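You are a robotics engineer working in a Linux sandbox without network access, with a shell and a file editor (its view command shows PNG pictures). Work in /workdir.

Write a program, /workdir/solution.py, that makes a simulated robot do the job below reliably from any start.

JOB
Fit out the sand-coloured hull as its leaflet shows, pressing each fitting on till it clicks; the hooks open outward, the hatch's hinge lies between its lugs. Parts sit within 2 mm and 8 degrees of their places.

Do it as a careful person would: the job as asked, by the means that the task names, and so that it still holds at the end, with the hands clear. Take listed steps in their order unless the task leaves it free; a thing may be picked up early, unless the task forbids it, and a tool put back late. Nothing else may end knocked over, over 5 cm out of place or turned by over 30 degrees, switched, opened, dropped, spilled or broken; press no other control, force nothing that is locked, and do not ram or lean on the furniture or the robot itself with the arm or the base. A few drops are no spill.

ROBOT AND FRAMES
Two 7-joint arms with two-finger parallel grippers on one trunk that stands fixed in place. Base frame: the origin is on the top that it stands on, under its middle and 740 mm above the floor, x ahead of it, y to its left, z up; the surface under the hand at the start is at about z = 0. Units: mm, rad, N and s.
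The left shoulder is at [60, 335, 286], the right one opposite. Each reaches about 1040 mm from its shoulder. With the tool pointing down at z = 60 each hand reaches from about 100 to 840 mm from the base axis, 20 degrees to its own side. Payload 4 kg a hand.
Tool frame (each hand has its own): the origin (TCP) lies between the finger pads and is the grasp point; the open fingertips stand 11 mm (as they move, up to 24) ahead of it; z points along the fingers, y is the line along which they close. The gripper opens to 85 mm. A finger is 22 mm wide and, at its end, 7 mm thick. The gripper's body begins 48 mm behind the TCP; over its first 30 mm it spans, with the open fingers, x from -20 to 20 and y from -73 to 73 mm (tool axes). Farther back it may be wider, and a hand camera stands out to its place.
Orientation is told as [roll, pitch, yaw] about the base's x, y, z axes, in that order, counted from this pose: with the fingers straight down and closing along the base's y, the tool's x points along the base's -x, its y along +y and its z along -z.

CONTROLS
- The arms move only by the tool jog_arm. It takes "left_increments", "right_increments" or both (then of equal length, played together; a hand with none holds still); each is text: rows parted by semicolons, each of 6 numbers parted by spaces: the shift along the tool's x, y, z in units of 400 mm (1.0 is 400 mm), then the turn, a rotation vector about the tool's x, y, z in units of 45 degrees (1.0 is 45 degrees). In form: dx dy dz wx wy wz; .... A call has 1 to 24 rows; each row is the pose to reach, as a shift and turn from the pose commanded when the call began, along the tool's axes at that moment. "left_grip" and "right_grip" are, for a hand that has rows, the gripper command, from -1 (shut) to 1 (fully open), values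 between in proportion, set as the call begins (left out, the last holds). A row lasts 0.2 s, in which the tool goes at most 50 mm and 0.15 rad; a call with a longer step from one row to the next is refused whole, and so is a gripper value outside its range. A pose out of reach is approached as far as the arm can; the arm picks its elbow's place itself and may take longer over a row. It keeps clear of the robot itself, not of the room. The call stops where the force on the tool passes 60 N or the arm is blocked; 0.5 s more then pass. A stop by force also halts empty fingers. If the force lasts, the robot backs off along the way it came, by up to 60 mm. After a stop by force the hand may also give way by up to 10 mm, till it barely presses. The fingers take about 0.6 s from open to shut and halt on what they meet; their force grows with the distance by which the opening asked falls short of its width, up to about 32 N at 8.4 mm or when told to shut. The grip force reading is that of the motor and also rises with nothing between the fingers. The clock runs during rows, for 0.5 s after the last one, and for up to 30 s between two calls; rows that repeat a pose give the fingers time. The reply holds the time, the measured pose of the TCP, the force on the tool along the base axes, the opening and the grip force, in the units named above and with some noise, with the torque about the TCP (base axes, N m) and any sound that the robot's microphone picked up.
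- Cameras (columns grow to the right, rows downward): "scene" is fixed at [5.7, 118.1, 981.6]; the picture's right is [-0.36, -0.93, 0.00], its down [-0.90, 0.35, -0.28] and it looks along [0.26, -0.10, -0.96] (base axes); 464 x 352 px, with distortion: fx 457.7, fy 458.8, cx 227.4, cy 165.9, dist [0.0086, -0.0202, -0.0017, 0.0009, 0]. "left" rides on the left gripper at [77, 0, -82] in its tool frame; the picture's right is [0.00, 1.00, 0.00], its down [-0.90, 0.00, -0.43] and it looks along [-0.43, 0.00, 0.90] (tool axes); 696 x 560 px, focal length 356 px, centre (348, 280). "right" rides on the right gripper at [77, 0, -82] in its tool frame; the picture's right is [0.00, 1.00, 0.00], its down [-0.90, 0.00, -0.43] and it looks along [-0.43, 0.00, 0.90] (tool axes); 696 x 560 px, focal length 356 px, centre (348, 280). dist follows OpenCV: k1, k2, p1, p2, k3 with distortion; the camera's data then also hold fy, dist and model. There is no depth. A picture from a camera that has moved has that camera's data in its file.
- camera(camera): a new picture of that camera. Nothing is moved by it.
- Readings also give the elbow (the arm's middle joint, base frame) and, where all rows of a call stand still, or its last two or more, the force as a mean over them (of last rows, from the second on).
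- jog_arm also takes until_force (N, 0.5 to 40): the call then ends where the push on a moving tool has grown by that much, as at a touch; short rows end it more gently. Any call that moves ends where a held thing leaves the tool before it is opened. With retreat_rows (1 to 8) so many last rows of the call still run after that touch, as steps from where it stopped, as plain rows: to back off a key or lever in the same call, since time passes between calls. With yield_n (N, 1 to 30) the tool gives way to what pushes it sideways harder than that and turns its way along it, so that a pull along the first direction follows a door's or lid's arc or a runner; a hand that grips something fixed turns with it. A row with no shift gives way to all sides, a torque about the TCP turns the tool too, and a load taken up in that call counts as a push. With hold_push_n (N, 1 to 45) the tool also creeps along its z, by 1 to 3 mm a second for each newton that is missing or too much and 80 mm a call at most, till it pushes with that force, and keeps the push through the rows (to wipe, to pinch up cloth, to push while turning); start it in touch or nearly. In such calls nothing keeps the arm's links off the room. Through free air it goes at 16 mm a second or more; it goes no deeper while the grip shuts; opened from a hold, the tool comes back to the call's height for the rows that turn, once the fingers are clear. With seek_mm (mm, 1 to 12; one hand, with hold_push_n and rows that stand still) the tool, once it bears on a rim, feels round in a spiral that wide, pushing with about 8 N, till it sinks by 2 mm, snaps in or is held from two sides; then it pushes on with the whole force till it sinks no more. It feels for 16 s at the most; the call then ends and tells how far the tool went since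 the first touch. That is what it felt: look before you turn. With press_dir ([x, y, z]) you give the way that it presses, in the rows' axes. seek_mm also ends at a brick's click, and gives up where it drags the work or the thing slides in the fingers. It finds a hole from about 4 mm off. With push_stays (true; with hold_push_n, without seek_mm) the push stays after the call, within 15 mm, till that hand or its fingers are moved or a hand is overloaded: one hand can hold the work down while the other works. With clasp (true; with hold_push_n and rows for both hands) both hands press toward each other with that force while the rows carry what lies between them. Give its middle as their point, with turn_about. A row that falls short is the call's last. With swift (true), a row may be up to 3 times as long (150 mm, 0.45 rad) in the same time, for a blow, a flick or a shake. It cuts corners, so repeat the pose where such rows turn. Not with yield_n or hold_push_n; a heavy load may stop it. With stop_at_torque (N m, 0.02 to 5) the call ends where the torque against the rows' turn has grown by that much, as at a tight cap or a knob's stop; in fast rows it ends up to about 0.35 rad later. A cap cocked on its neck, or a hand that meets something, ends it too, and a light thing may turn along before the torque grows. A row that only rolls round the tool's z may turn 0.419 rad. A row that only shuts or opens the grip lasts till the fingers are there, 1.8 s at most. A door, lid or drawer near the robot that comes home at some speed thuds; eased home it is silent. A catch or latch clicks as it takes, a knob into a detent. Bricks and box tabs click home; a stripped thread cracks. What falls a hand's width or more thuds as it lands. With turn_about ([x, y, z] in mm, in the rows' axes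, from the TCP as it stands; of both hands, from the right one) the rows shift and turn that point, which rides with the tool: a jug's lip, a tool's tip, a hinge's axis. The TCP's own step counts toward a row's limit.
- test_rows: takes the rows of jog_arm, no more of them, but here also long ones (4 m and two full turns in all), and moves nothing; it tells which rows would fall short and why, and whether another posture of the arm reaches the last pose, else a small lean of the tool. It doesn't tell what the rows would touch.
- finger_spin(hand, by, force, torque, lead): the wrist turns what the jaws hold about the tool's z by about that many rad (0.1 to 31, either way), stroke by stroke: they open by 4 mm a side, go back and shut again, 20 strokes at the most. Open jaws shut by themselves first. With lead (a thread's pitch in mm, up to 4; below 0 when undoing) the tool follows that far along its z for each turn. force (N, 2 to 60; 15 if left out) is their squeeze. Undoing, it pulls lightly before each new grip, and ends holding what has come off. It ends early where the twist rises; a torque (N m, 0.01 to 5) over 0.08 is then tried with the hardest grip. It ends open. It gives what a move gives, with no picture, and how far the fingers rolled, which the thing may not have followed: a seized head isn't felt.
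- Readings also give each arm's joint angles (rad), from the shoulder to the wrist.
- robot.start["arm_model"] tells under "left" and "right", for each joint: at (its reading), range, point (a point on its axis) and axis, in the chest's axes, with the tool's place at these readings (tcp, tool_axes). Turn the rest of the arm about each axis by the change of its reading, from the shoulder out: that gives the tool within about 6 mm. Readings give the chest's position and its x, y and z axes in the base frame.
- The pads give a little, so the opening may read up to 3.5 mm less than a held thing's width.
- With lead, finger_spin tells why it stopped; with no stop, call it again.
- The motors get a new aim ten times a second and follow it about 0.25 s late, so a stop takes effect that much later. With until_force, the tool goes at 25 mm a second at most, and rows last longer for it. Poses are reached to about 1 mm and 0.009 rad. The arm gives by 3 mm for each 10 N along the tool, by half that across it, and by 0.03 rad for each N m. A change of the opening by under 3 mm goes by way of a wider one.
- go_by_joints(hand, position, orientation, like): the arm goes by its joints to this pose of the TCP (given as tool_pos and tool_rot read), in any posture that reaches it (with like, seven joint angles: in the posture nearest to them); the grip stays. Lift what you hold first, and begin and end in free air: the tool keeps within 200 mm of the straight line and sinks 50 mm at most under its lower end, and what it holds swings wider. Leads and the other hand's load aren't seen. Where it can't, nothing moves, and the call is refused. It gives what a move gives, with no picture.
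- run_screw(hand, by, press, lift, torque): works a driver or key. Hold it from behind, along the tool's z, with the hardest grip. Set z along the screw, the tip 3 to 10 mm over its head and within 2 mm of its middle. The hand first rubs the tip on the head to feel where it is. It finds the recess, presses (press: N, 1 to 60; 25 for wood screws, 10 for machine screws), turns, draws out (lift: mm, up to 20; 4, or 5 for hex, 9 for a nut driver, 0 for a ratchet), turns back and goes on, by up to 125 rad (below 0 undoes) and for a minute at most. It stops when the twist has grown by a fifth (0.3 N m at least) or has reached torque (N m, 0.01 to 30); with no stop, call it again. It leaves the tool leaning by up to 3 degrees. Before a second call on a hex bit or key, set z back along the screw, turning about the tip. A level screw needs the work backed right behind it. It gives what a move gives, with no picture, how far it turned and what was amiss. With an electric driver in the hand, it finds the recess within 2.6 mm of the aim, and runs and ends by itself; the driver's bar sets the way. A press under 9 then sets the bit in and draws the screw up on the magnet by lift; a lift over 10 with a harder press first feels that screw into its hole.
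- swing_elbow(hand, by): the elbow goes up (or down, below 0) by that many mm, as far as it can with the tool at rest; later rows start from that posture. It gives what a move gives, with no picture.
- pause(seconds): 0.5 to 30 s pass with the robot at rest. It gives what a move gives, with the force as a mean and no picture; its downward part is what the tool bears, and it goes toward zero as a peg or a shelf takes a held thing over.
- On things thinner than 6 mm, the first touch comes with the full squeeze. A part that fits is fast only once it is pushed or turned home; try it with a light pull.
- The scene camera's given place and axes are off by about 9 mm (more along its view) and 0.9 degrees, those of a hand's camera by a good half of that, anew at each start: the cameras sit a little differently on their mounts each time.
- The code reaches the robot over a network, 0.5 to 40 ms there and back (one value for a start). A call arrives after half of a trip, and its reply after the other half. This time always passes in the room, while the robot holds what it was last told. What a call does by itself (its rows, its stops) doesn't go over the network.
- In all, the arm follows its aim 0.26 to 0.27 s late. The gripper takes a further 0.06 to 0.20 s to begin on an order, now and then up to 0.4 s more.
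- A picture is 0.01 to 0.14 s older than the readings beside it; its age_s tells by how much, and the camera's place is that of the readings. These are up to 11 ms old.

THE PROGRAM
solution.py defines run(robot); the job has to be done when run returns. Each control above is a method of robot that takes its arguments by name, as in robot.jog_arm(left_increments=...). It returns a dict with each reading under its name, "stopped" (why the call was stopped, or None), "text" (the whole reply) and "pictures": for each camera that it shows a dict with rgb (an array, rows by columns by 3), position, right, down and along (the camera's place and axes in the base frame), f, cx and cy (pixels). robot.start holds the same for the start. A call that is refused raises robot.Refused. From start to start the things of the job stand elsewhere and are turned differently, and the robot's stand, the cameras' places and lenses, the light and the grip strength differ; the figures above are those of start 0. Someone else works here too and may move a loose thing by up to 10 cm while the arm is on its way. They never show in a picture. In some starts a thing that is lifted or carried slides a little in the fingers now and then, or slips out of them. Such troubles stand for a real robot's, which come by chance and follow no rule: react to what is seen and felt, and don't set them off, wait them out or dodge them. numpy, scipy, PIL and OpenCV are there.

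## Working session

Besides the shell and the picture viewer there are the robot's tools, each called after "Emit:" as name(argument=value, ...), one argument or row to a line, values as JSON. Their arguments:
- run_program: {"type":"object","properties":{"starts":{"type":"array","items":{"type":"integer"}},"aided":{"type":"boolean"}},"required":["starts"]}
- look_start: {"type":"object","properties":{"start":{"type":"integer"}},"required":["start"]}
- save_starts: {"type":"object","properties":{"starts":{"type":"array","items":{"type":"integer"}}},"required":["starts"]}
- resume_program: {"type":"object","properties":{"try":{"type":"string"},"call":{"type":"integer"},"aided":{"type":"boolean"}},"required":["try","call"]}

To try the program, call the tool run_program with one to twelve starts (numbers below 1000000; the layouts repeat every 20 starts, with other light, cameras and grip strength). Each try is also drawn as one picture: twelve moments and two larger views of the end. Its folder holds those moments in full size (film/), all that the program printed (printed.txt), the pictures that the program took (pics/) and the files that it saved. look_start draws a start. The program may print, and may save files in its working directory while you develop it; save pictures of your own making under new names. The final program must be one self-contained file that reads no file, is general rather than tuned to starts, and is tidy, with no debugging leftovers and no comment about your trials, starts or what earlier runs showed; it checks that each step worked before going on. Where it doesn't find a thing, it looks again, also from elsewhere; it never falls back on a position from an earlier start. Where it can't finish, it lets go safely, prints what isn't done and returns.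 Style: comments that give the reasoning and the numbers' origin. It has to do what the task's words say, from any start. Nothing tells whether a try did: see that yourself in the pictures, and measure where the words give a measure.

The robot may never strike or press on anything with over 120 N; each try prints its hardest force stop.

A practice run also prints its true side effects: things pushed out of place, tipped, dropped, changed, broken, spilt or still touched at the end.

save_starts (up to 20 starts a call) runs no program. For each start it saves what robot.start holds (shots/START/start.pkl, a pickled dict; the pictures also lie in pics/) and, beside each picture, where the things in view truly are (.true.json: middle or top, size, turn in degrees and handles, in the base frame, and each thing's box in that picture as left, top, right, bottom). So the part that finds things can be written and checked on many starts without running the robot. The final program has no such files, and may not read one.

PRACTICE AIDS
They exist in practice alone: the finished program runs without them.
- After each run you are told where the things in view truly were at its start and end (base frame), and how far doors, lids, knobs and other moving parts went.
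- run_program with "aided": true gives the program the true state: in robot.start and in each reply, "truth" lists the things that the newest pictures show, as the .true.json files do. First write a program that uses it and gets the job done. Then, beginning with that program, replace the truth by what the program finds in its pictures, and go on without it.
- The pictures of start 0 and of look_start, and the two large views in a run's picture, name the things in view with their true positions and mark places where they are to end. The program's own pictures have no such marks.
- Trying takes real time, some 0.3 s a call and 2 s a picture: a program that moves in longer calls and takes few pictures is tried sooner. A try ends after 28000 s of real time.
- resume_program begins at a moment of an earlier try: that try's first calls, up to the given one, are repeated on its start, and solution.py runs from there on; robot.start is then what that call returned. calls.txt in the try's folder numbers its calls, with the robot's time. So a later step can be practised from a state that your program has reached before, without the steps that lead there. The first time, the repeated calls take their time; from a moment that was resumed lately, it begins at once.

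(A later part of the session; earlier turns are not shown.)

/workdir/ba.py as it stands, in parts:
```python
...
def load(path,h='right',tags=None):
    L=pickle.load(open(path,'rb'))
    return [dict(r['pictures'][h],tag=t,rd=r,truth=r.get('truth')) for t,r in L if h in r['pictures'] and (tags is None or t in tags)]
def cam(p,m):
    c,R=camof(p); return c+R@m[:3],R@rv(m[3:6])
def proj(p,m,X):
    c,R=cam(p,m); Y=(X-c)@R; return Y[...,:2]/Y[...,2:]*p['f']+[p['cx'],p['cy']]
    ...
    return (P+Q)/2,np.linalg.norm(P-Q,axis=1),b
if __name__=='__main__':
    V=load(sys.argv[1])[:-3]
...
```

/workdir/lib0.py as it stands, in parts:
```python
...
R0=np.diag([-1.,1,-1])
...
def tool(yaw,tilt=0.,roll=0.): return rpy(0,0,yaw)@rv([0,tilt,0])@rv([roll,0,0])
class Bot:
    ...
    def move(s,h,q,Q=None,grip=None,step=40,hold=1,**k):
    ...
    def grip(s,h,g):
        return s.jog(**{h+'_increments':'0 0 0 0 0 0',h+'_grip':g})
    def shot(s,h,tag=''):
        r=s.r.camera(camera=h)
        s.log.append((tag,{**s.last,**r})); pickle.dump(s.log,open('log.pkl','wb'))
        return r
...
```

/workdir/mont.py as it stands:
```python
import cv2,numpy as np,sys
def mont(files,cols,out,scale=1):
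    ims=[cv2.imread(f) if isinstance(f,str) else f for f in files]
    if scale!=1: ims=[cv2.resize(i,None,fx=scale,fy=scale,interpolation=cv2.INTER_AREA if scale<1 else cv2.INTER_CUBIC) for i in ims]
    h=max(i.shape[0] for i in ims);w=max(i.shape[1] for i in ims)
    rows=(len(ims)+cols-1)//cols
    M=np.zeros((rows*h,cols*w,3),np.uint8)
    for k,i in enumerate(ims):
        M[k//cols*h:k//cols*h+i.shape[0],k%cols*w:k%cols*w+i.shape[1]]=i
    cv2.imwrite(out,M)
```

```bash
cd /workdir; cat > ortho.py <<'E'
from ba import *
from mont import mont
def ortho(p,m,x0,x1,y0,y1,z,s=8,grid=10):
    xs=np.arange(x0,x1,1/s);ys=np.arange(y0,y1,1/s)
    X=np.stack(np.broadcast_arrays(xs[:,None],ys[None],z),-1)
    uv=proj(p,m,X).astype(np.float32)
    im=cv2.remap(p['rgb'][:,:,::-1],uv[...,0],uv[...,1],cv2.INTER_CUBIC)
    for x in range(int(np.ceil(x0/grid)*grid),x1,grid):
        cv2.line(im,(0,int((x-x0)*s)),(8,int((x-x0)*s)),(0,255,255));cv2.putText(im,str(x),(9,int((x-x0)*s)+4),0,.35,(0,255,255))
        for y in range(int(np.ceil(y0/grid)*grid),y1,grid): cv2.circle(im,(int((y-y0)*s),int((x-x0)*s)),1,(0,0,255),-1)
    for y in range(int(np.ceil(y0/grid)*grid),y1,grid):
        cv2.line(im,(int((y-y0)*s),0),(int((y-y0)*s),8),(0,255,255));cv2.putText(im,str(y),(int((y-y0)*s)-10,20),0,.35,(0,255,255))
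    return im
def crop(p,m,X,r=60,s=4):
    u,v=proj(p,m,np.array(X,float)).round().astype(int)
    im=cv2.copyMakeBorder(p['rgb'][:,:,::-1],400,400,400,400,0)[v+400-r:v+400+r,u+400-r:u+400+r]
    return cv2.resize(im,None,fx=s,fy=s,interpolation=cv2.INTER_CUBIC)
E
python3 -c "
from ortho import *
V=load('runs/005_start0/log.pkl');m=np.array([-0.4,-0.5,6.7,0.0045,0.0005,-0.0008])
for i,p in enumerate(V): print(i,p['position'],p['along'].round(2))
mont([ortho(V[i],m,345,485,-115,-35,32,6) for i in (0,1,13,17)],4,'v/a.png')
mont([ortho(V[i],m,345,485,170,250,32,6) for i in (6,7,8,20)],4,'v/b.png')
"
```

```text
0 [353.  -72.  198.6] [ 0.34  0.   -0.94]
1 [411.8 -69.  218.1] [-0.  0. -1.]
2 [353.3   9.2 199.9] [ 0.34 -0.   -0.94]
3 [411.6  11.6 216.7] [-0. -0. -1.]
4 [354.4 112.8 199.4] [ 0.34  0.   -0.94]
5 [410.3 110.1 216.8] [-0.  0. -1.]
6 [353.5 200.6 202.4] [ 0.34  0.   -0.94]
7 [400.3 199.5 212.9] [ 0.05  0.   -1.  ]
8 [409.5 209.  217.4] [-0.01 -0.04 -1.  ]
9 [409.8 180.7 194.8] [ 0.   -0.43 -0.9 ]
10 [408.3 119.2 214.8] [ 0.   -0.04 -1.  ]
11 [410.   81.2 196.6] [ 0.   -0.43 -0.9 ]
12 [410.1  17.4 213.5] [ 0.   -0.05 -1.  ]
13 [410.4   2.2 193.1] [-0.01 -0.43 -0.9 ]
14 [409.1 -60.8 216.1] [ 0.   -0.05 -1.  ]
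15 [406.8   2.1 243.6] [-0.04  0.   -1.  ]
16 [408.1  98.9 244.8] [-0.05 -0.   -1.  ]
17 [ 404.6 -138.5  192.8] [ 0.    0.43 -0.9 ]
18 [410.  -77.3 215.4] [ 0.    0.04 -1.  ]
19 [409.8 -59.6 196.2] [ 0.    0.43 -0.9 ]
20 [409.6  -8.9 212.9] [ 0.    0.11 -0.99]
21 [410.6  38.8 194.1] [-0.    0.44 -0.9 ]
22 [410.4  49.5 199.1] [ 0.    0.36 -0.93]
23 [410.3  49.6 199.1] [ 0.    0.36 -0.93]
24 [410.3  49.5 199.1] [ 0.    0.36 -0.93]
```

View /workdir/v/a.png

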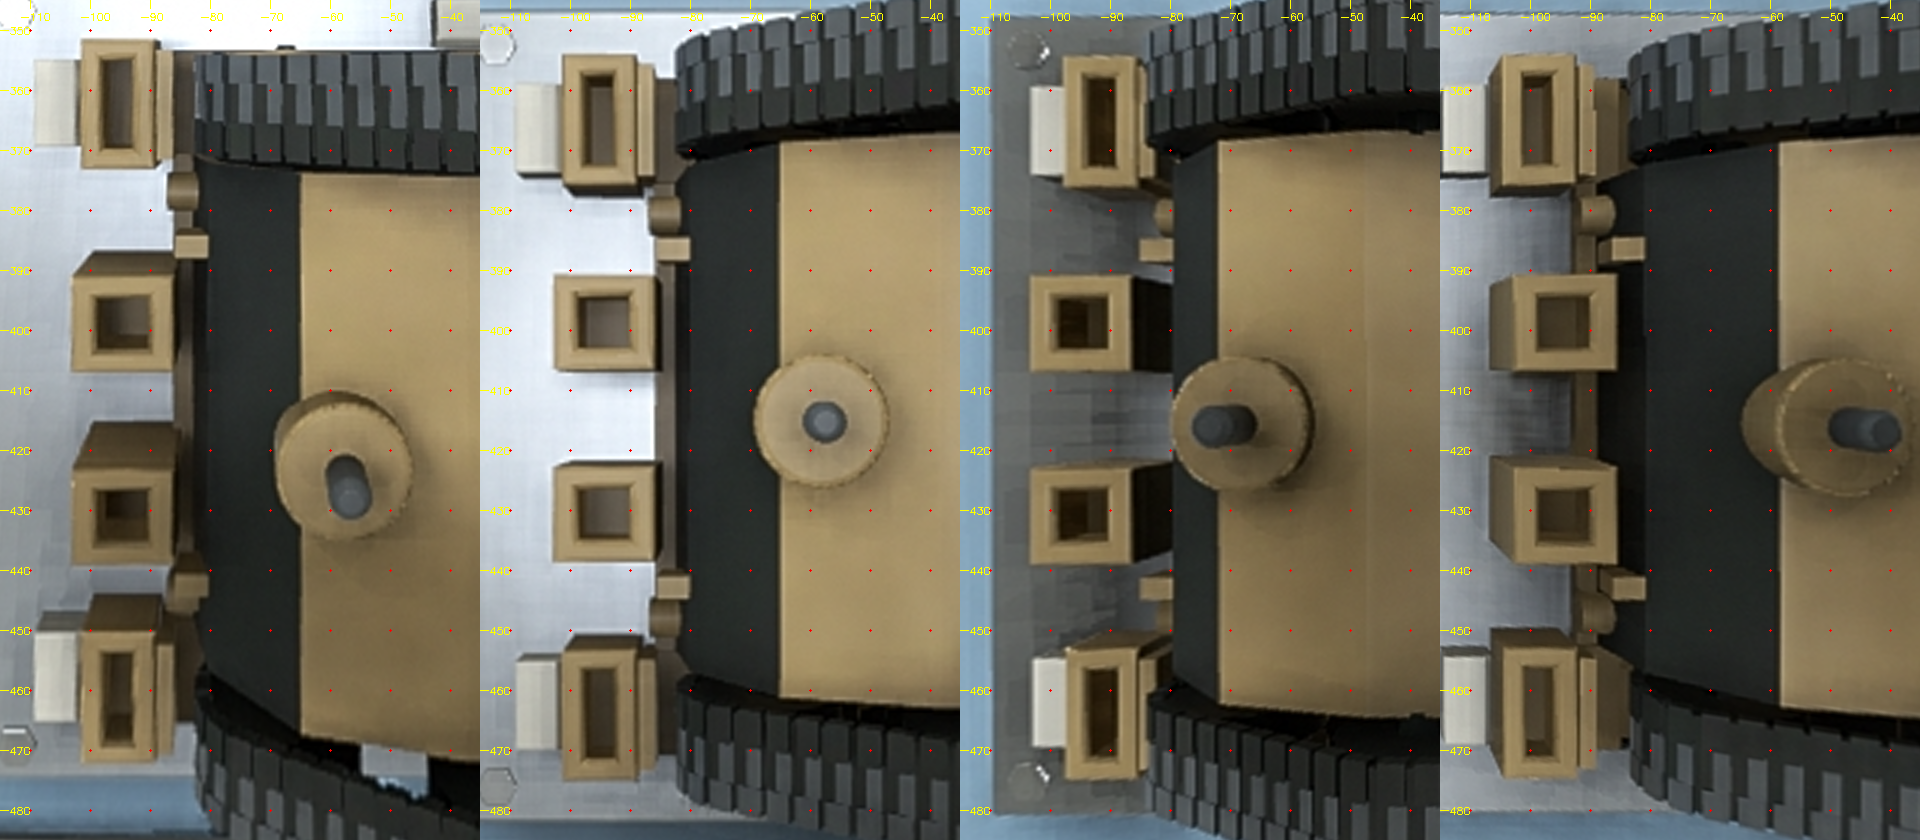

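View /workdir/v/b.png

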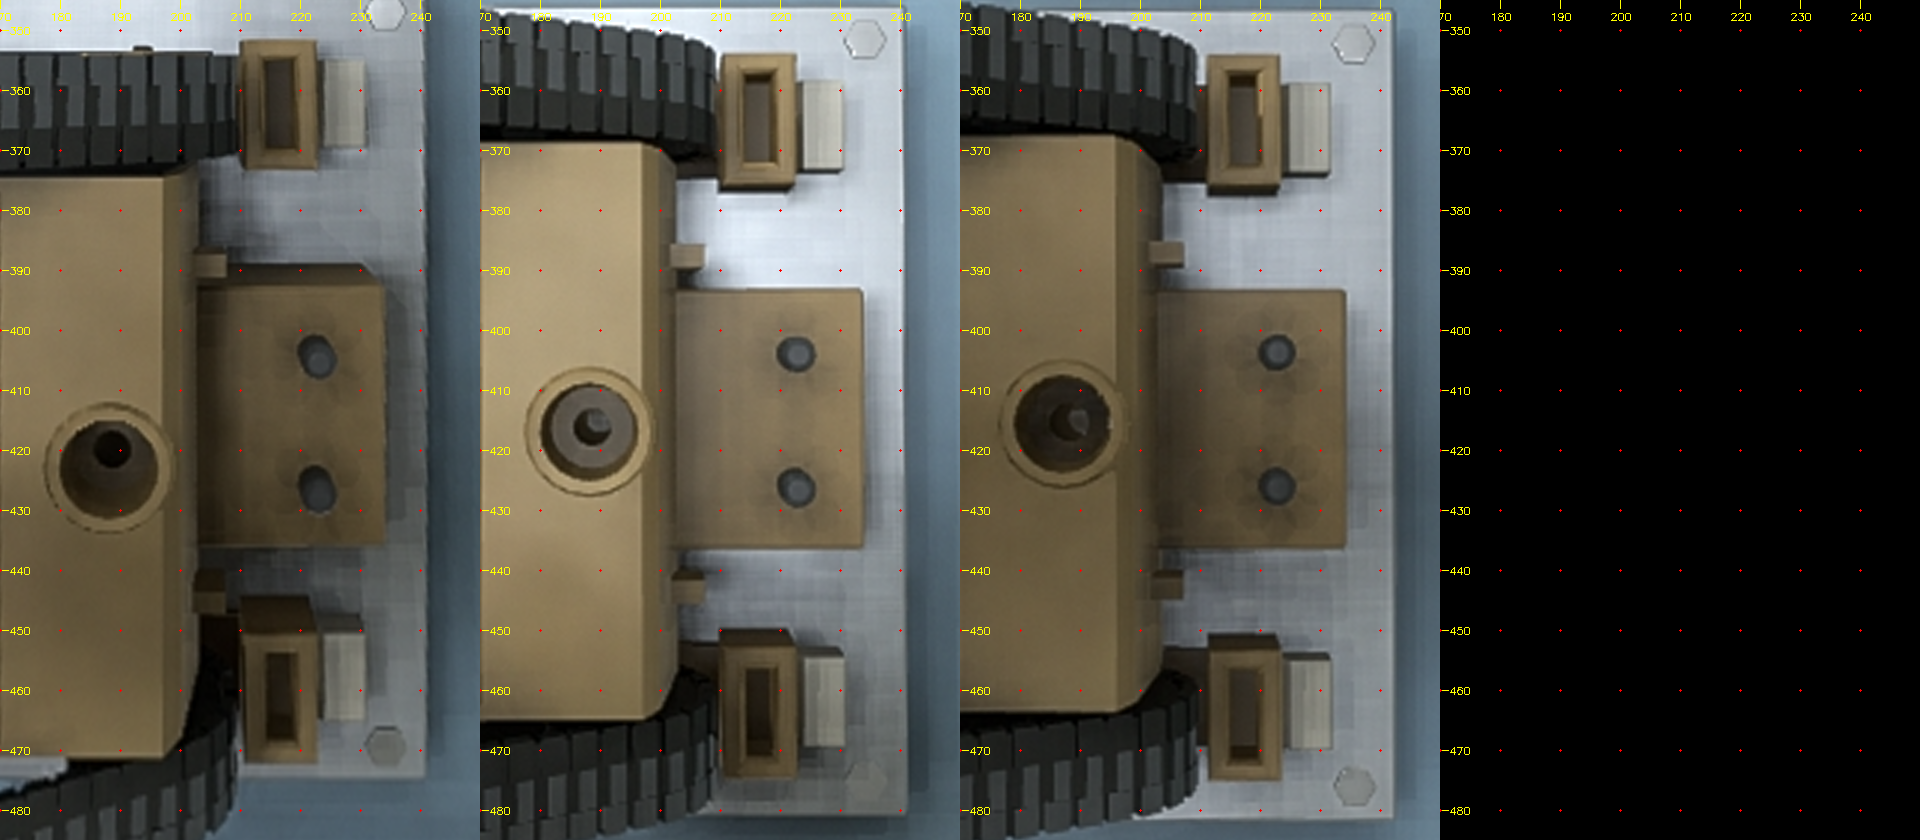

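```bash
cd /workdir; python3 -c "
from ortho import *
V=load('runs/005_start0/log.pkl');m=np.array([-0.4,-0.5,6.7,0.0045,0.0005,-0.0008])
a=np.hstack([ortho(V[3],m,365,465,-75,75,52,6),ortho(V[5],m,365,465,75,210,52,6)])
W=load('runs/003_start0/log.pkl')
b=np.hstack([crop(W[3]['rgb'] is None or W[5],m,[415,130,55],55,4),crop(W[3],m,[415,30,55],55,4),crop(W[1],m,[415,-60,45],55,4),crop(W[11],m,[400,215,30],55,4)])
mont([a,b],1,'v/a.png')
"
```

```text
(no output)
```

View /workdir/v/a.png

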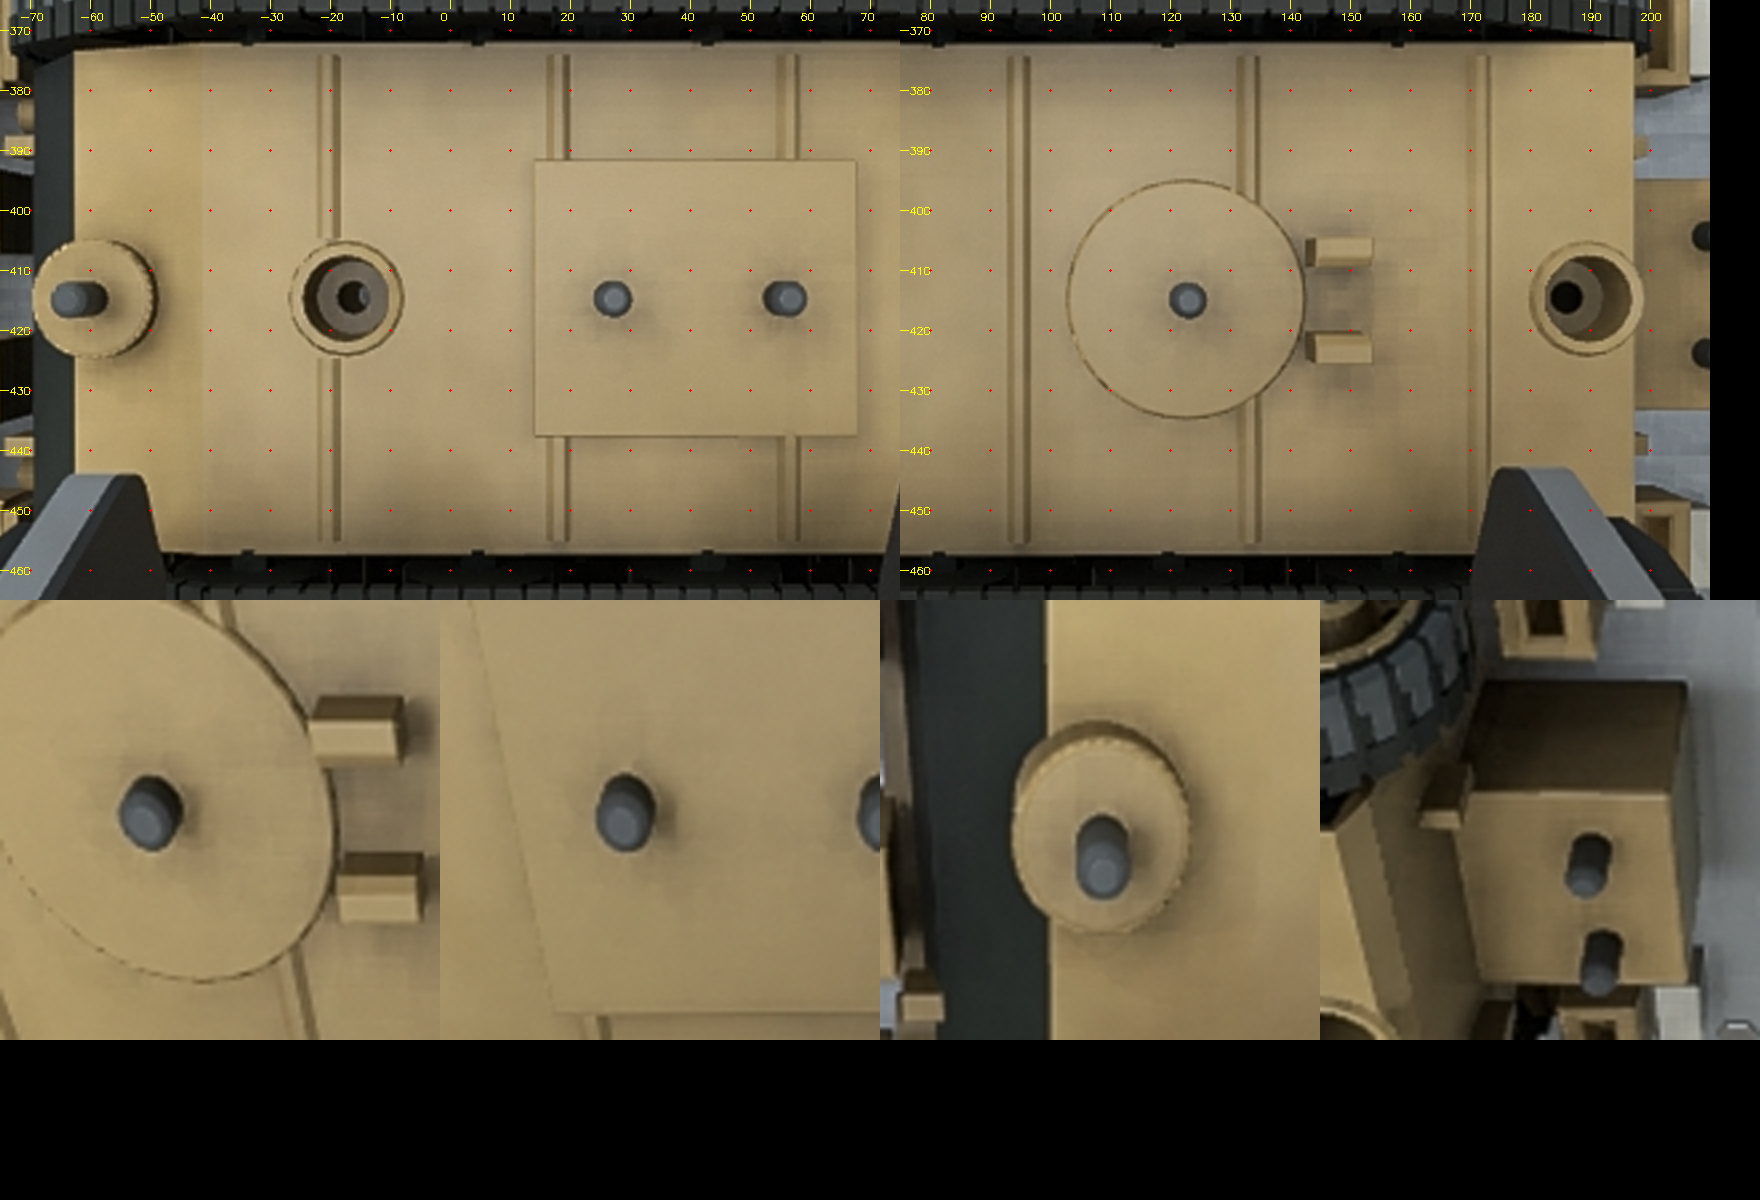

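```bash
cd /workdir; mkdir -p src; cat > eng.py <<'E'
import numpy as np, cv2
from scipy.spatial import ConvexHull
from scipy.spatial.transform import Rotation as Rot
from scipy.optimize import least_squares
def rv(v): return Rot.from_rotvec(v).as_matrix()
def box(x0,x1,y0,y1,z0,z1): return np.array([[x,y,z] for x in (x0,x1) for y in (y0,y1) for z in (z0,z1)],float)
def turned(x,y,*rings,n=24):
    a=np.arange(n)*2*np.pi/n
    return np.vstack([np.c_[x+r*np.cos(a),y+r*np.sin(a),np.full(n,z)] for r,z in rings])
class Model:
    def __init__(s,solids,step=1.):
        s.planes=[];s.kind=np.array([k for k,_ in solids]);A=[];off=0
        s.verts=np.vstack([v for _,v in solids])
        for si,(k,v) in enumerate(solids):
            h=ConvexHull(v);eq=h.equations
            s.planes.append(eq[np.unique(eq.round(5),axis=0,return_index=True)[1]])
            for i,nb in enumerate(h.neighbors):
                for c,j in enumerate(nb):
                    if j>i and eq[i,:3]@eq[j,:3]<.9999:
                        a,b=np.delete(h.simplices[i],c); n=max(1,int(round(np.linalg.norm(v[a]-v[b])/step)))
                        for t in (np.arange(n)+.5)/n: A.append([a+off,b+off,t,si,*eq[i,:3],*eq[j,:3]])
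            off+=len(v)
        A=np.array(A);s.a=A[:,0].astype(int);s.b=A[:,1].astype(int);s.t=A[:,2:3];s.solid=A[:,3].astype(int);s.n1=A[:,4:7];s.n2=A[:,7:]
        s.P=s.verts[s.a]*(1-s.t)+s.verts[s.b]*s.t;s.T=s.verts[s.b]-s.verts[s.a]
    def cast(s,c,D):
        best=np.full(len(D),np.inf);who=np.full(len(D),-1)
        for i,pl in enumerate(s.planes):
            nd=D@pl[:,:3].T;t=-(pl[:,:3]@c+pl[:,3])/np.where(abs(nd)<1e-12,1e-12,nd)
            t0=np.where(nd<0,t,-np.inf).max(1);t1=np.where(nd>=0,t,np.inf).min(1)
            hit=(t0<t1)&(t0>0)&(t0<best);best[hit]=t0[hit];who[hit]=i
        return best,who
    def outline(s,c,R,f,kinds,margin=2.):
        # c,R: camera in the model frame
        D=s.P-c
        i=np.flatnonzero(((D*s.n1).sum(1)*(D*s.n2).sum(1)<0)&np.isin(s.kind[s.solid],kinds))
        Y=D[i]@R; i=i[Y[:,2]>20];Y=Y[Y[:,2]>20]
        N=np.cross(D[i],s.T[i]);N*=np.sign((N*(s.n1[i]+s.n2[i])).sum(1))[:,None]
        n=(N@R)[:,:2];n/=np.linalg.norm(n,axis=1)[:,None]+1e-12
        u=Y[:,:2]/Y[:,2:]; ok=np.ones(len(i),bool);k=s.kind[s.solid[i]]
        for o in (-margin,-.3,.3,margin):
            t,w=s.cast(c,np.c_[u+n*o/f,np.ones(len(u))]@R.T)
            same=(w>=0)&(s.kind[w]==k)
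            ok&=same if o<0 else ~same&((t>Y[:,2])|(s.kind[w]=='sand'))
        return i[ok],u[ok]*f,n[ok]
def edges(img,uv,n,w,reach):
    s=np.arange(-reach-1,reach+1.01,.5,dtype=np.float32)
    P=(uv[:,None]+n[:,None]*s[None,:,None]).astype(np.float32)
    I=cv2.remap(img,P[...,0],P[...,1],cv2.INTER_CUBIC)
    prof=(I*w[:,None]).sum(2);g=prof[:,2:]-prof[:,:-2];s=s[1:-1]
    pk=(g[:,1:-1]>=g[:,2:])&(g[:,1:-1]>g[:,:-2])
    sc=np.where(pk,g[:,1:-1]*np.exp(-.5*(s[1:-1]/reach)**2),-1);k=sc.argmax(1)+1;r=np.arange(len(k))
    a,b,c=g[r,k-1],g[r,k],g[r,k+1]
    d=s[k]+.25*(a-c)/np.minimum(a-2*b+c,-1e-6)
    H,W=img.shape[:2]
    ins=(uv[:,0]>reach+3)&(uv[:,0]<W-reach-4)&(uv[:,1]>reach+3)&(uv[:,1]<H-reach-4)
    return d,np.where((sc.max(1)>0)&ins,b,0)
E
cat > hullfit.py <<'E'
from eng import *
from ba import load,cam,proj
from mont import mont
import json,sys
Q=dict(dw=42.7,dz=52,gy=-128.5,gz=45,gk=-106.5,ry=132.5,r2=138,r2z=42,hx=15.8,hy=-159.8,hw=8,hz=32,hz0=14,fx=51,fy0=-160,fy1=153,fw=6,fl=10.7,fz=24,fz0=12,
 sw=21.5,sy=168.8,sz=31,sz0=12,pr=3,pt=1.7,pc=1.6,by=-123,br=10,bz=52,wz=63,p1=-38.3,p2=-10,pz=53,pzt=60,ky=57.7,kz=53,kzt=60,bx=11,bpy=157.8,bzt=41)
def solids(q):
    g=type('o',(),q)
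    S=[('sand',np.array([[x,y,z] for x in(-g.dw,g.dw) for y,z in((g.gy,g.gz),(g.gk,g.dz),(g.ry,g.dz),(g.r2,g.r2z))]))]
    S+=[('dark',box(-42,42,-146,-128,12,42)),('sand',box(-42,42,-120,138,12,41))]
    for s in(-1,1):
        S.append(('dark',np.array([[s*x,y,z] for x in(46,64) for y,z in((-148,22),(-148,34),(-135,44),(-100,58),(100,58),(132,44),(145,34),(145,22),(130,10),(-130,10))])))
        S.append(('sand',box(s*g.hx-g.hw,s*g.hx+g.hw,g.hy-g.hw,g.hy+g.hw,g.hz0,g.hz)))
        for y in(g.fy0,g.fy1): S.append(('sand',box(s*g.fx-g.fl,s*g.fx+g.fl,y-g.fw,y+g.fw,g.fz0,g.fz)))
        S.append(('sand',box(s*44,s*60,-155,-146,12,22)));S.append(('sand',box(s*44,s*60,138,148,12,20)))
        S.append(('sand',box(s*25,s*38,-152,-144,20,36)));S.append(('sand',box(s*25,s*30,136,143,20,36)))
    S.append(('sand',box(-42,42,-153,-145,12,20)))
    S.append(('sand',box(-g.sw,g.sw,130,g.sy,g.sz0,g.sz)))
    S.append(('sand',turned(0,g.by,(g.br,44),(g.br,g.bz))))
    S.append(('sand',box(-23,23,-51,3,50,g.pz)));S.append(('sand',turned(0,57.7,(20,50),(20,g.kz))))
    for x,y,z0,z1 in((0,g.by,g.bz,g.wz),(0,g.p1,g.pz,g.pzt),(0,g.p2,g.pz,g.pzt),(0,g.ky,g.kz,g.kzt),(g.bx,g.bpy,g.sz,g.bzt),(-g.bx,g.bpy,g.sz,g.bzt)):
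        S.append(('pin',turned(x,y,(g.pr,z0),(g.pr,z1-g.pc),(g.pt,z1))))
    return S
WT={'sand':[-1,0,1],'pin':[1,.3,-.7]}
FM=np.zeros((560,696),np.uint8)
cv2.fillPoly(FM,[np.array(a) for a in([[0,470],[150,350],[225,345],[225,420],[170,560],[0,560]],[[696,470],[546,350],[471,345],[471,420],[526,560],[696,560]])],1)
if __name__=='__main__':
    np.set_printoptions(suppress=True,linewidth=170,precision=3)
    V=load('runs/005_start0/log.pkl')[:-2]+[p for p in load('runs/003_start0/log.pkl') if p['position'][2]<300 and p['position'][0]>200]
    for p in V: p['im']=cv2.GaussianBlur(p['rgb'].astype(np.float32),(0,0),.6)
    names=list(Q);q0=np.array([Q[k] for k in names],float);q=q0.copy()
    m=np.array([-0.4,-0.5,6.7,0.0045,0.0005,-0.0008]);H=np.zeros(3)
    vs=lambda q:np.vstack([v for _,v in solids(dict(zip(names,q)))])
    dV=np.stack([vs(q+e)-vs(q) for e in np.eye(len(q))],-1)
    def world(H,P): return P@rv([0,0,H[1]]).T+[415+H[0],65,0]
    for reach in (5,4,3,2,2):
        M=Model(solids(dict(zip(names,q))),1.0);O=[]
        for p in V:
            c,R=cam(p,m);Rh=rv([0,0,H[1]]);i,u,n=M.outline(Rh.T@(c-[415+H[0],65,0]),Rh.T@R,p['f'],['sand','pin'])
            u=u+[p['cx'],p['cy']];ok=(u[:,0]>5)&(u[:,0]<690)&(u[:,1]>5)&(u[:,1]<554)
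            ok[ok]=FM[u[ok,1].astype(int),u[ok,0].astype(int)]==0
            ok&=~np.isin(M.solid[i],[2,7,8,9,10,15,16,17,18,19])
            i,u,n=i[ok],u[ok],n[ok]
            if len(i)<5: O.append(None);continue
            d,g=edges(p['im'],u,n,np.array([WT[k] for k in M.kind[M.solid[i]]],np.float32),reach);ok=g>6
            i=i[ok];O.append((i,(u+n*d[:,None])[ok],n[ok],dV[M.a[i]]*(1-M.t[i,:,None])+dV[M.b[i]]*M.t[i,:,None]))
        def rview(p,o,m,H,dq,f=0): 
            uv=proj(p,m,world(H,M.P[o[0]]+o[3]@dq)); return ((uv+(uv-[348,280])*f-o[1])*o[2]).sum(1)
        def res(x): return np.concatenate([rview(p,o,x[:6],x[6:9],x[9:]-q)for p,o in zip(V,O) if o]+[(x[9:]-q0)*.3,x[8:9]])
        s=least_squares(res,np.r_[m,H,q],loss='cauchy',f_scale=reach*.15,x_scale='jac',max_nfev=15)
        print(len(s.fun),np.median(abs(s.fun)),s.x[:9]*[1,1,1,1e3,1e3,1e3,1,1e3,1]);m=s.x[:6];H=s.x[6:9];dq=s.x[9:]-q;q=s.x[9:]
    print({k:round(float(v),2) for k,v in zip(names,q)})
    ims=[]
    for k,(p,o) in enumerate(zip(V,O)):
        if not o: continue
        s=least_squares(lambda x:np.r_[rview(p,o,m+[x[0],x[1],x[2],0,0,0],H,dq),x*.1],np.zeros(3),loss='cauchy',f_scale=.3)
        print(k,len(o[0]),np.median(abs(rview(p,o,m,H,dq))).round(2),np.median(abs(s.fun)).round(2),s.x.round(2),end=' | ')
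        im=cv2.resize(p['rgb'][:,:,::-1],None,fx=2,fy=2,interpolation=cv2.INTER_CUBIC)
        for (u,v),r in zip(proj(p,m,world(H,M.P[o[0]])),rview(p,o,m,H,dq)): cv2.circle(im,(int(u*2+1),int(v*2+1)),1,(0,255,0) if abs(r)<.6 else (0,0,255),-1)
        ims.append(im[200:900,300:1100])
    mont([ims[k] for k in(0,7,9,17)],2,'v/a.png')
E
time python3 hullfit.py
```

```text
20036 0.34308983008027993 [-1.032 -1.008  7.389  2.147  3.135  0.513 -0.343  0.039  0.   ]
20807 0.33295743386307075 [-0.998 -1.059  7.279  1.822  2.961  0.571 -0.344 -0.031 -0.   ]
20749 0.32785859925595123 [-1.008 -1.046  7.239  1.841  3.011  0.613 -0.34  -0.066  0.   ]
20761 0.31874186417008893 [-1.015 -1.014  7.181  1.95   3.044  0.67  -0.337 -0.126 -0.   ]
20668 0.321300340748773 [-1.014 -1.012  7.176  1.962  3.042  0.673 -0.337 -0.135  0.   ]
{'dw': 42.69, 'dz': 51.53, 'gy': -130.7, 'gz': 45.38, 'gk': -107.86, 'ry': 132.22, 'r2': 135.4, 'r2z': 45.69, 'hx': 16.01, 'hy': -160.05, 'hw': 7.84, 'hz': 32.46, 'hz0': 12.1, 'fx': 51.99, 'fy0': -161.61, 'fy1': 152.62, 'fw': 6.24, 'fl': 11.32, 'fz': 23.39, 'fz0': 11.65, 'sw': 21.74, 'sy': 169.06, 'sz': 30.69, 'sz0': 11.69, 'pr': 2.9, 'pt': 1.75, 'pc': 1.61, 'by': -124.62, 'br': 10.05, 'bz': 51.99, 'wz': 61.6, 'p1': -38.53, 'p2': -10.5, 'pz': 52.75, 'pzt': 59.57, 'ky': 57.51, 'kz': 52.88, 'kzt': 59.65, 'bx': 11.0, 'bpy': 157.57, 'bzt': 37.51}
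0 579 0.41 0.17 [ 0.19 -0.17  0.37] | 1 727 0.21 0.19 [-0.01  0.08  0.  ] | 2 574 0.39 0.25 [ 0.17 -0.18 -0.05] | 3 768 0.26 0.2 [-0.03  0.1   0.11] | 4 514 0.51 0.22 [ 0.07 -0.33 -0.18] | 5 710 0.21 0.17 [ 0.06 -0.07 -0.04] | 6 453 0.25 0.22 [ 0.04 -0.12 -0.34] | 7 593 0.37 0.2 [ 0.22 -0.15 -0.16] | 8 571 0.22 0.21 [0.05 0.19 0.16] | 9 834 0.21 0.18 [ 0.03  0.01 -0.18] | 10 786 0.23 0.15 [-0.1   0.01  0.07] | 11 648 0.22 0.17 [-0.05 -0.23 -0.15] | 12 816 0.19 0.17 [ 0.06 -0.03 -0.12] | 13 563 0.17 0.17 [-0.03 -0.04 -0.05] | 14 661 0.18 0.15 [ 0.03  0.01 -0.18] | 15 938 0.18 0.17 [ 0.09 -0.03  0.24] | 16 1122 0.3 0.14 [ 0.27  0.17 -0.36] | 17 849 0.49 0.21 [ 0.19 -0.25  0.47] | 18 683 0.23 0.18 [0.09 0.03 0.12] | 19 911 0.29 0.19 [-0.07 -0.22 -0.1 ] | 20 885 0.65 0.17 [-0.24 -0.04 -0.58] | 21 650 0.19 0.18 [-0.01 -0.05 -0.02] | 22 664 0.39 0.18 [-0.17 -0.01 -0.29] | 23 523 0.75 0.24 [ 0.58 -0.05  0.08] | 24 678 0.69 0.3 [0.1  0.43 0.06] | 25 467 1.21 0.21 [-0.06  0.76  0.01] | 26 588 0.7 0.17 [ 0.4  -0.26  0.43] | 27 589 0.35 0.25 [-0.24  0.03 -0.32] | 28 480 0.61 0.24 [-0.65  0.03  0.15] | 29 458 0.81 0.21 [-0.37  0.41 -0.4 ] | 30 181 0.64 0.22 [ 0.3  -0.35  0.75] | 31 163 0.77 0.18 [0.63 0.12 0.32] | 
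real	0m49.434s
user	1m16.501s
sys	0m0.762s
```

View /workdir/v/a.png

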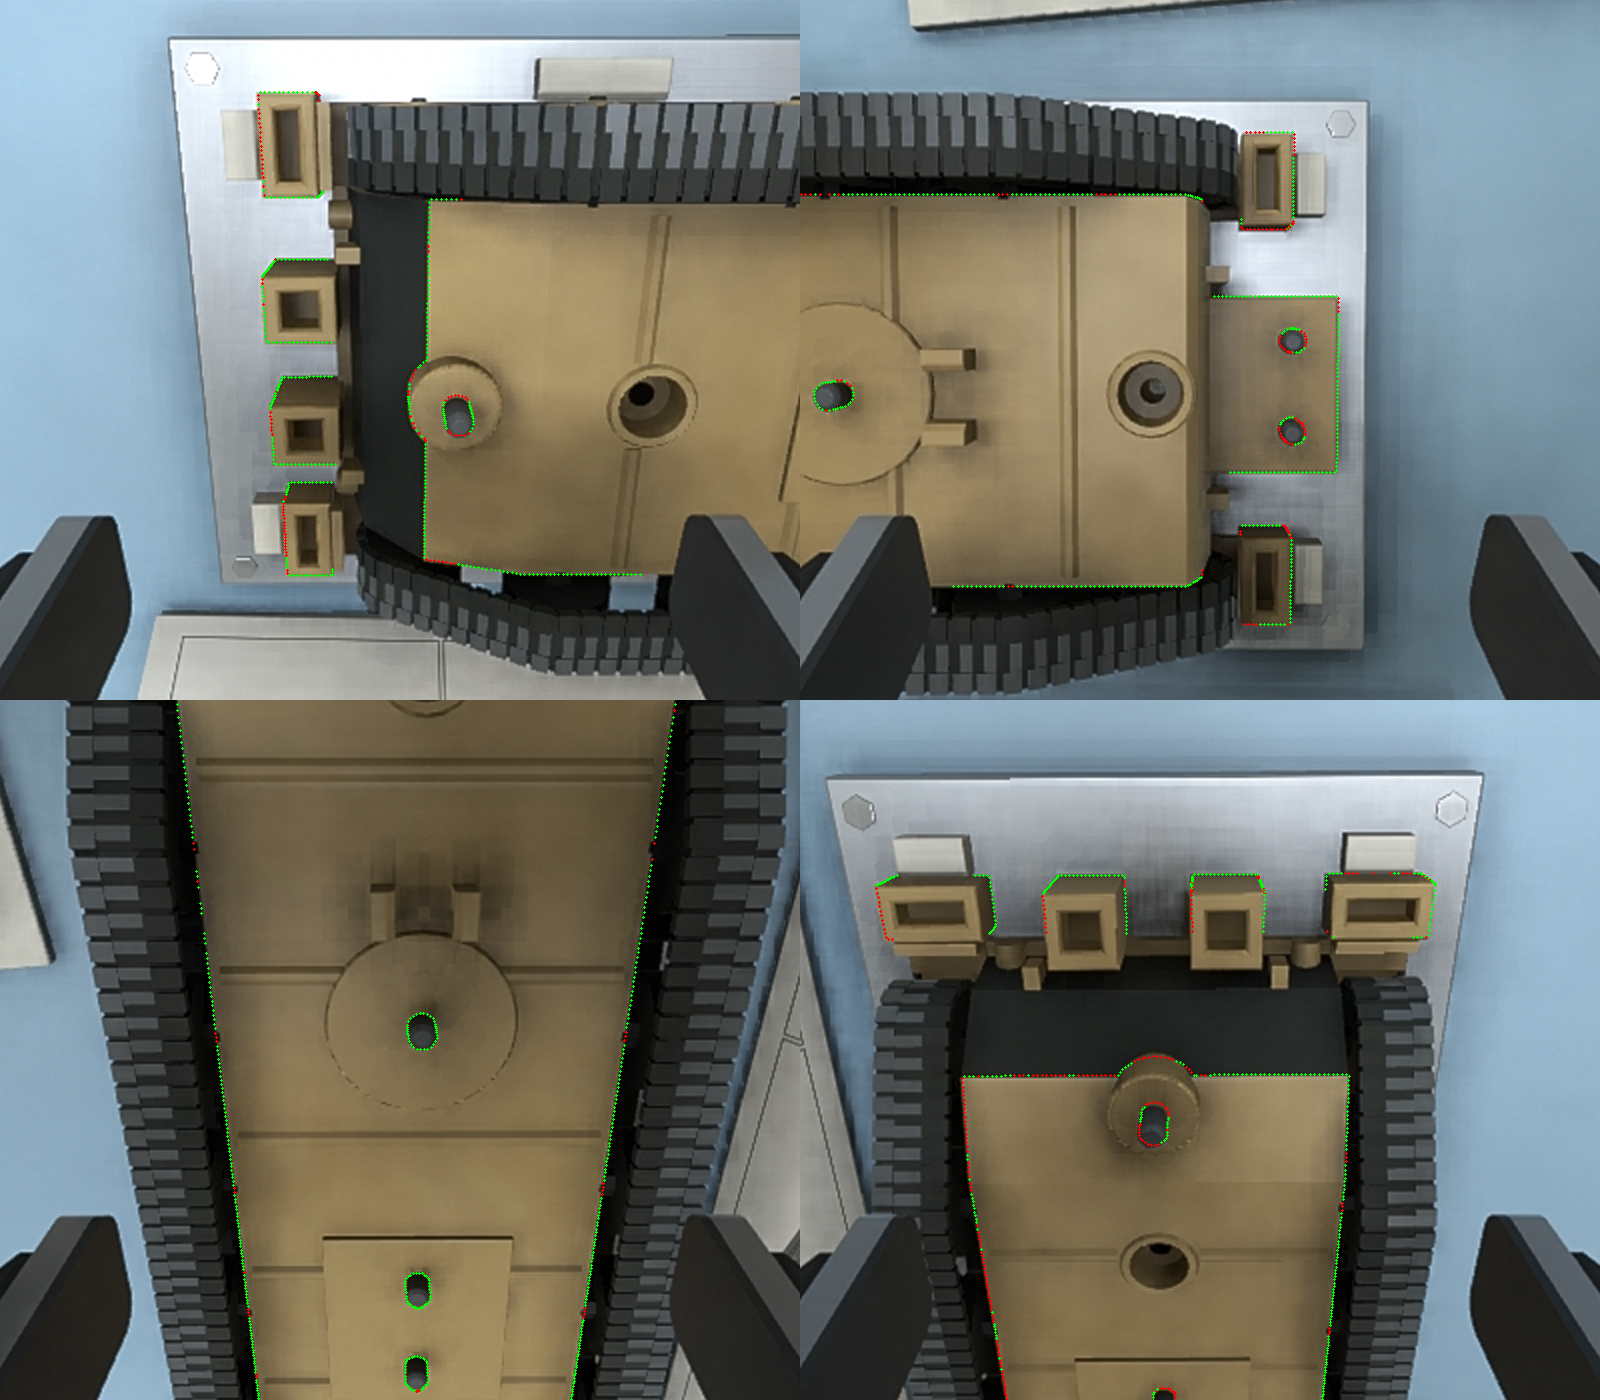

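```bash
cd /workdir; cat > kin.py <<'E'
import numpy as np
from scipy.spatial.transform import Rotation as Rot
def hat(a): return np.array([[0,-a[2],a[1]],[a[2],0,-a[0]],[-a[1],a[0],0]])
class Chain:
    def __init__(s,start,h):
        m=start['arm_model'][h];C=np.array(start['chest axes']).T;c=np.array(start['chest position'])
        s.at=np.array(m['at']);s.lim=np.array(m['range']);s.pt=np.array(m['point'])@C.T+c
        a=np.array(m['axis'])@C.T;s.ax=a/np.linalg.norm(a,axis=1)[:,None]
        s.K=[hat(a) for a in s.ax];s.K2=[k@k for k in s.K]
        s.tcp=C@np.array(m['tcp'])+c;s.R=Rot.from_matrix(C@np.array(m['tool_axes']).T).as_matrix()
    def fk(s,q):
        R=np.eye(3);t=np.zeros(3);P=[];A=[]
        for i,d in enumerate(np.asarray(q)-s.at):
            P.append(R@s.pt[i]+t);A.append(R@s.ax[i])
            R=R@(np.eye(3)+np.sin(d)*s.K[i]+(1-np.cos(d))*s.K2[i]);t=P[-1]-R@s.pt[i]
        return R@s.tcp+t,R@s.R,np.array(P),np.array(A)
    def ik(s,p,R,q3=0.,q=None):
        if q is None:
            w=p-R[:,2]*310-s.pt[1];az=np.arctan2(w[1],w[0])*np.sign(s.ax[0,2])
            q=np.array([az,.5,q3,1.6,0,1.,0]);Rn=s.fk(q)[1]
            q[6]=np.arctan2(R[:,0]@Rn[:,1],R[:,0]@Rn[:,0])*np.sign(s.fk(q)[3][6]@Rn[:,2])
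        q=np.array(q,float);q[2]=q3;idx=[0,1,3,4,5,6]
        for it in range(40):
            t,Rn,P,A=s.fk(q);e=np.r_[p-t,300*Rot.from_matrix(R@Rn.T).as_rotvec()]
            if abs(e).max()<.05:
                return (q+np.pi)%(2*np.pi)-np.pi
            J=np.c_[np.cross(A,t-P),300*A].T[:,idx]
            d=J.T@np.linalg.solve(J@J.T+25*np.eye(6),e);q[idx]+=d/max(1,abs(d).max()/.5)
        return None
E
cat >> lib0.py <<'E'
    def jgo(s,h,p,R,q3=0.):
        C=Chain(s.r.start,h);p=np.array(p,float);q=C.ik(p,R,q3)
        s.last=s.r.go_by_joints(hand=h,position=p.tolist(),orientation=Rot.from_matrix(R@R0).as_euler('xyz').tolist(),like=q.tolist())
        print('jgo',h,p.round(),q.round(2),s.last[h+'_tool_pos'],np.round(s.last[h+'_joint angles'],2),s.last['time_s'],s.last['stopped'],[l for l in s.last['text'].split('\n') if 'leant' in l or 'way' in l])
        s.last=s.r.pause(seconds=.5)
def camat(c,at,down):
    # tool pose that puts the camera at c looking at `at`, picture's down about `down`
    z=np.array(at,float)-c;z/=np.linalg.norm(z);x=np.cross(down,z);x/=np.linalg.norm(x)
    Rc=np.c_[x,np.cross(z,x),z];a=np.arcsin(.4308)
    M=np.array([[0,1,0],[-np.cos(a),0,-np.sin(a)],[-np.sin(a),0,np.cos(a)]]).T
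    R=Rc@M.T;return c-R@[77,0,-82.],R
E
python3 -c "
from kin import *;from lib0 import *
import pickle,time
d=pickle.load(open('shots/0/start.pkl','rb'))
np.set_printoptions(suppress=True,precision=2,linewidth=150)
for h in('left','right'):
    C=Chain(d,h);print(C.fk(np.zeros(7))[2])
    t=time.time()
    for p,y in(([374,0,348],0),([297,349,30],0),([415,220,50],-1.57),([415,-100,50],1.57),([150,0,30],3.)):
        q=C.ik(np.array(p,float),tool(y));print(h,p,q, None if q is None else C.fk(q)[2][3])
    print(time.time()-t)
C=Chain(d,'right')
for c,at,dn in(([330,20,330],[330,200,310],[0,0,1.]),([330,20,330],[330,200,310],[0,0,-1.]),([290,40,90],[290,160,25],[0,0,1.]),([290,40,150],[290,160,25],[0,0,-1.])):
    p,R=camat(np.array(c,float),at,dn);print(p,R[:,2],C.ik(p,R))
"
```

```text
[[  60.17  329.79  157.5 ]
 [  60.16  335.19  285.8 ]
 [  60.14  341.57  496.22]
 [  60.16  335.21  706.6 ]
 [  60.11  328.82  915.05]
 [  60.16  328.65 1021.02]
 [  60.18  328.45 1188.42]]
left [374, 0, 348] [ 0.81  0.34  0.    1.3  -0.    1.49  2.33] [162.15 231.09 681.98]
left [297, 349, 30] [-0.09  0.51  0.    2.53 -0.    0.1  -3.05] [265.51 353.05 652.4 ]
left [415, 220, 50] [ 0.3   0.57  0.    2.1  -0.    0.47 -1.87] [279.97 268.33 639.37]
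left [415, -100, 50] [ 0.88  0.85  0.    1.42 -0.    0.87  0.69] [266.85  89.16 562.35]
left [150, 0, 30] [ 1.3   0.59  0.    2.2  -0.    0.35 -1.16] [127.96 105.06 635.08]
0.013305902481079102
[[  60.03 -330.21  157.5 ]
 [  60.04 -335.6   285.8 ]
 [  60.   -341.97  496.2 ]
 [  60.   -335.59  706.62]
 [  60.08 -329.25  915.09]
 [  59.99 -329.08 1021.03]
 [  59.96 -328.89 1188.53]]
right [374, 0, 348] [ 0.81  0.34  0.    1.3  -0.    1.49  2.33] [ 162.22 -231.15  681.86]
right [297, 349, 30] [ 1.23  1.33  0.    0.39 -0.    1.42  1.91] [200.43  53.48 386.73]
right [415, 220, 50] [ 1.    1.07  0.    0.93 -0.    1.15  0.58] [264.89 -24.06 489.33]
right [415, -100, 50] [ 0.57  0.64  0.    1.92 -0.    0.58 -2.14] [ 274.48 -198.42  623.09]
right [150, 0, 30] [ 1.3   0.59  0.    2.2   0.    0.35 -1.44] [ 127.77 -105.33  635.02]
0.012606620788574219
[330.   130.29 352.12] [ 0.    0.85 -0.53] [ 0.63  0.19  0.    2.01 -1.38  0.78 -1.21]
[330.   122.74 284.21] [0.   0.94 0.33] [ 0.53  1.06  0.    2.25 -2.05  1.99 -2.98]
[290.   150.51  68.99] [ 0.    0.59 -0.81] [ 0.91  0.68  0.    2.1  -1.96  0.4  -0.6 ]
[290.    89.58  49.03] [ 0.    0.94 -0.35] [ 0.51  1.18  0.    2.37 -2.17  1.43 -2.78]
```

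```bash
cd /workdir; cat lib0.py kin.py > solution.py; cat >> solution.py <<'E'
def run(robot):
    b=Bot(robot); P=np.pi; A=np.array
    b.jgo('left',[330,200,280],tool(0))
    b.jgo('right',*camat(A([330,-60,345.]),[330,200,335],[0,0,1.]))
    b.shot('right','gx')
    b.jgo('left',[330,200,280],tool(P/2))
    for g in (1,.3,-.3,-.7,-.88):
        b.grip('left',g); b.last=robot.pause(seconds=.5); b.shot('right','gy')
    b.grip('left',1)
    b.jgo('right',[350,-100,250],tool(0))
    b.jgo('left',[330,300,500],tool(0))
    b.jgo('right',*camat(A([330,-100,330.]),[0,0,130],[0,0,1.])); b.shot('right','trunk')
    b.jgo('right',[300,-50,250],tool(0))
    for g in (1,.3,-.3,-.7,-.88):
        b.grip('right',g); b.last=robot.pause(seconds=.5); b.shot('right','own')
    for g in (1,.2,-.3,-.7,-1):
        b.jgo('right',[290,0,90],tool(0)); b.grip('right',g)
        b.move('right',[290,0,40])
        b.move('right',[290,0,0],step=2,until_force=3,hold=0); print('touch',g,b.last['right_grip_width'],b.last['right_tool_pos'],b.last['right_ft_force'])
        b.last=robot.pause(seconds=.5);print(b.last['right_tool_pos'],b.last['right_mean force'])
        b.move('right',[290,0,90])
    b.grip('right',1)
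    b.move('right',[250,0,160])
    for at,cs in (([291,152,25],([170,150,130],[190,90,130],[291,20,130],[291,152,150])),([284,228,25],([284,100,130],[180,160,130],[270,228,160]))):
        for c in cs:
            dn=A(at)-c+[1,0,0];dn[2]=0
            p,R=camat(A(c,float),at,dn); print(p)
            b.jgo('right',p+[0,0,60],R); b.move('right',p+[0,0,max(0,75-p[2])],R,hold=2); b.shot('right','rack'); b.move('right',p+[0,0,80],R)
E
```

```text
(no output)
```

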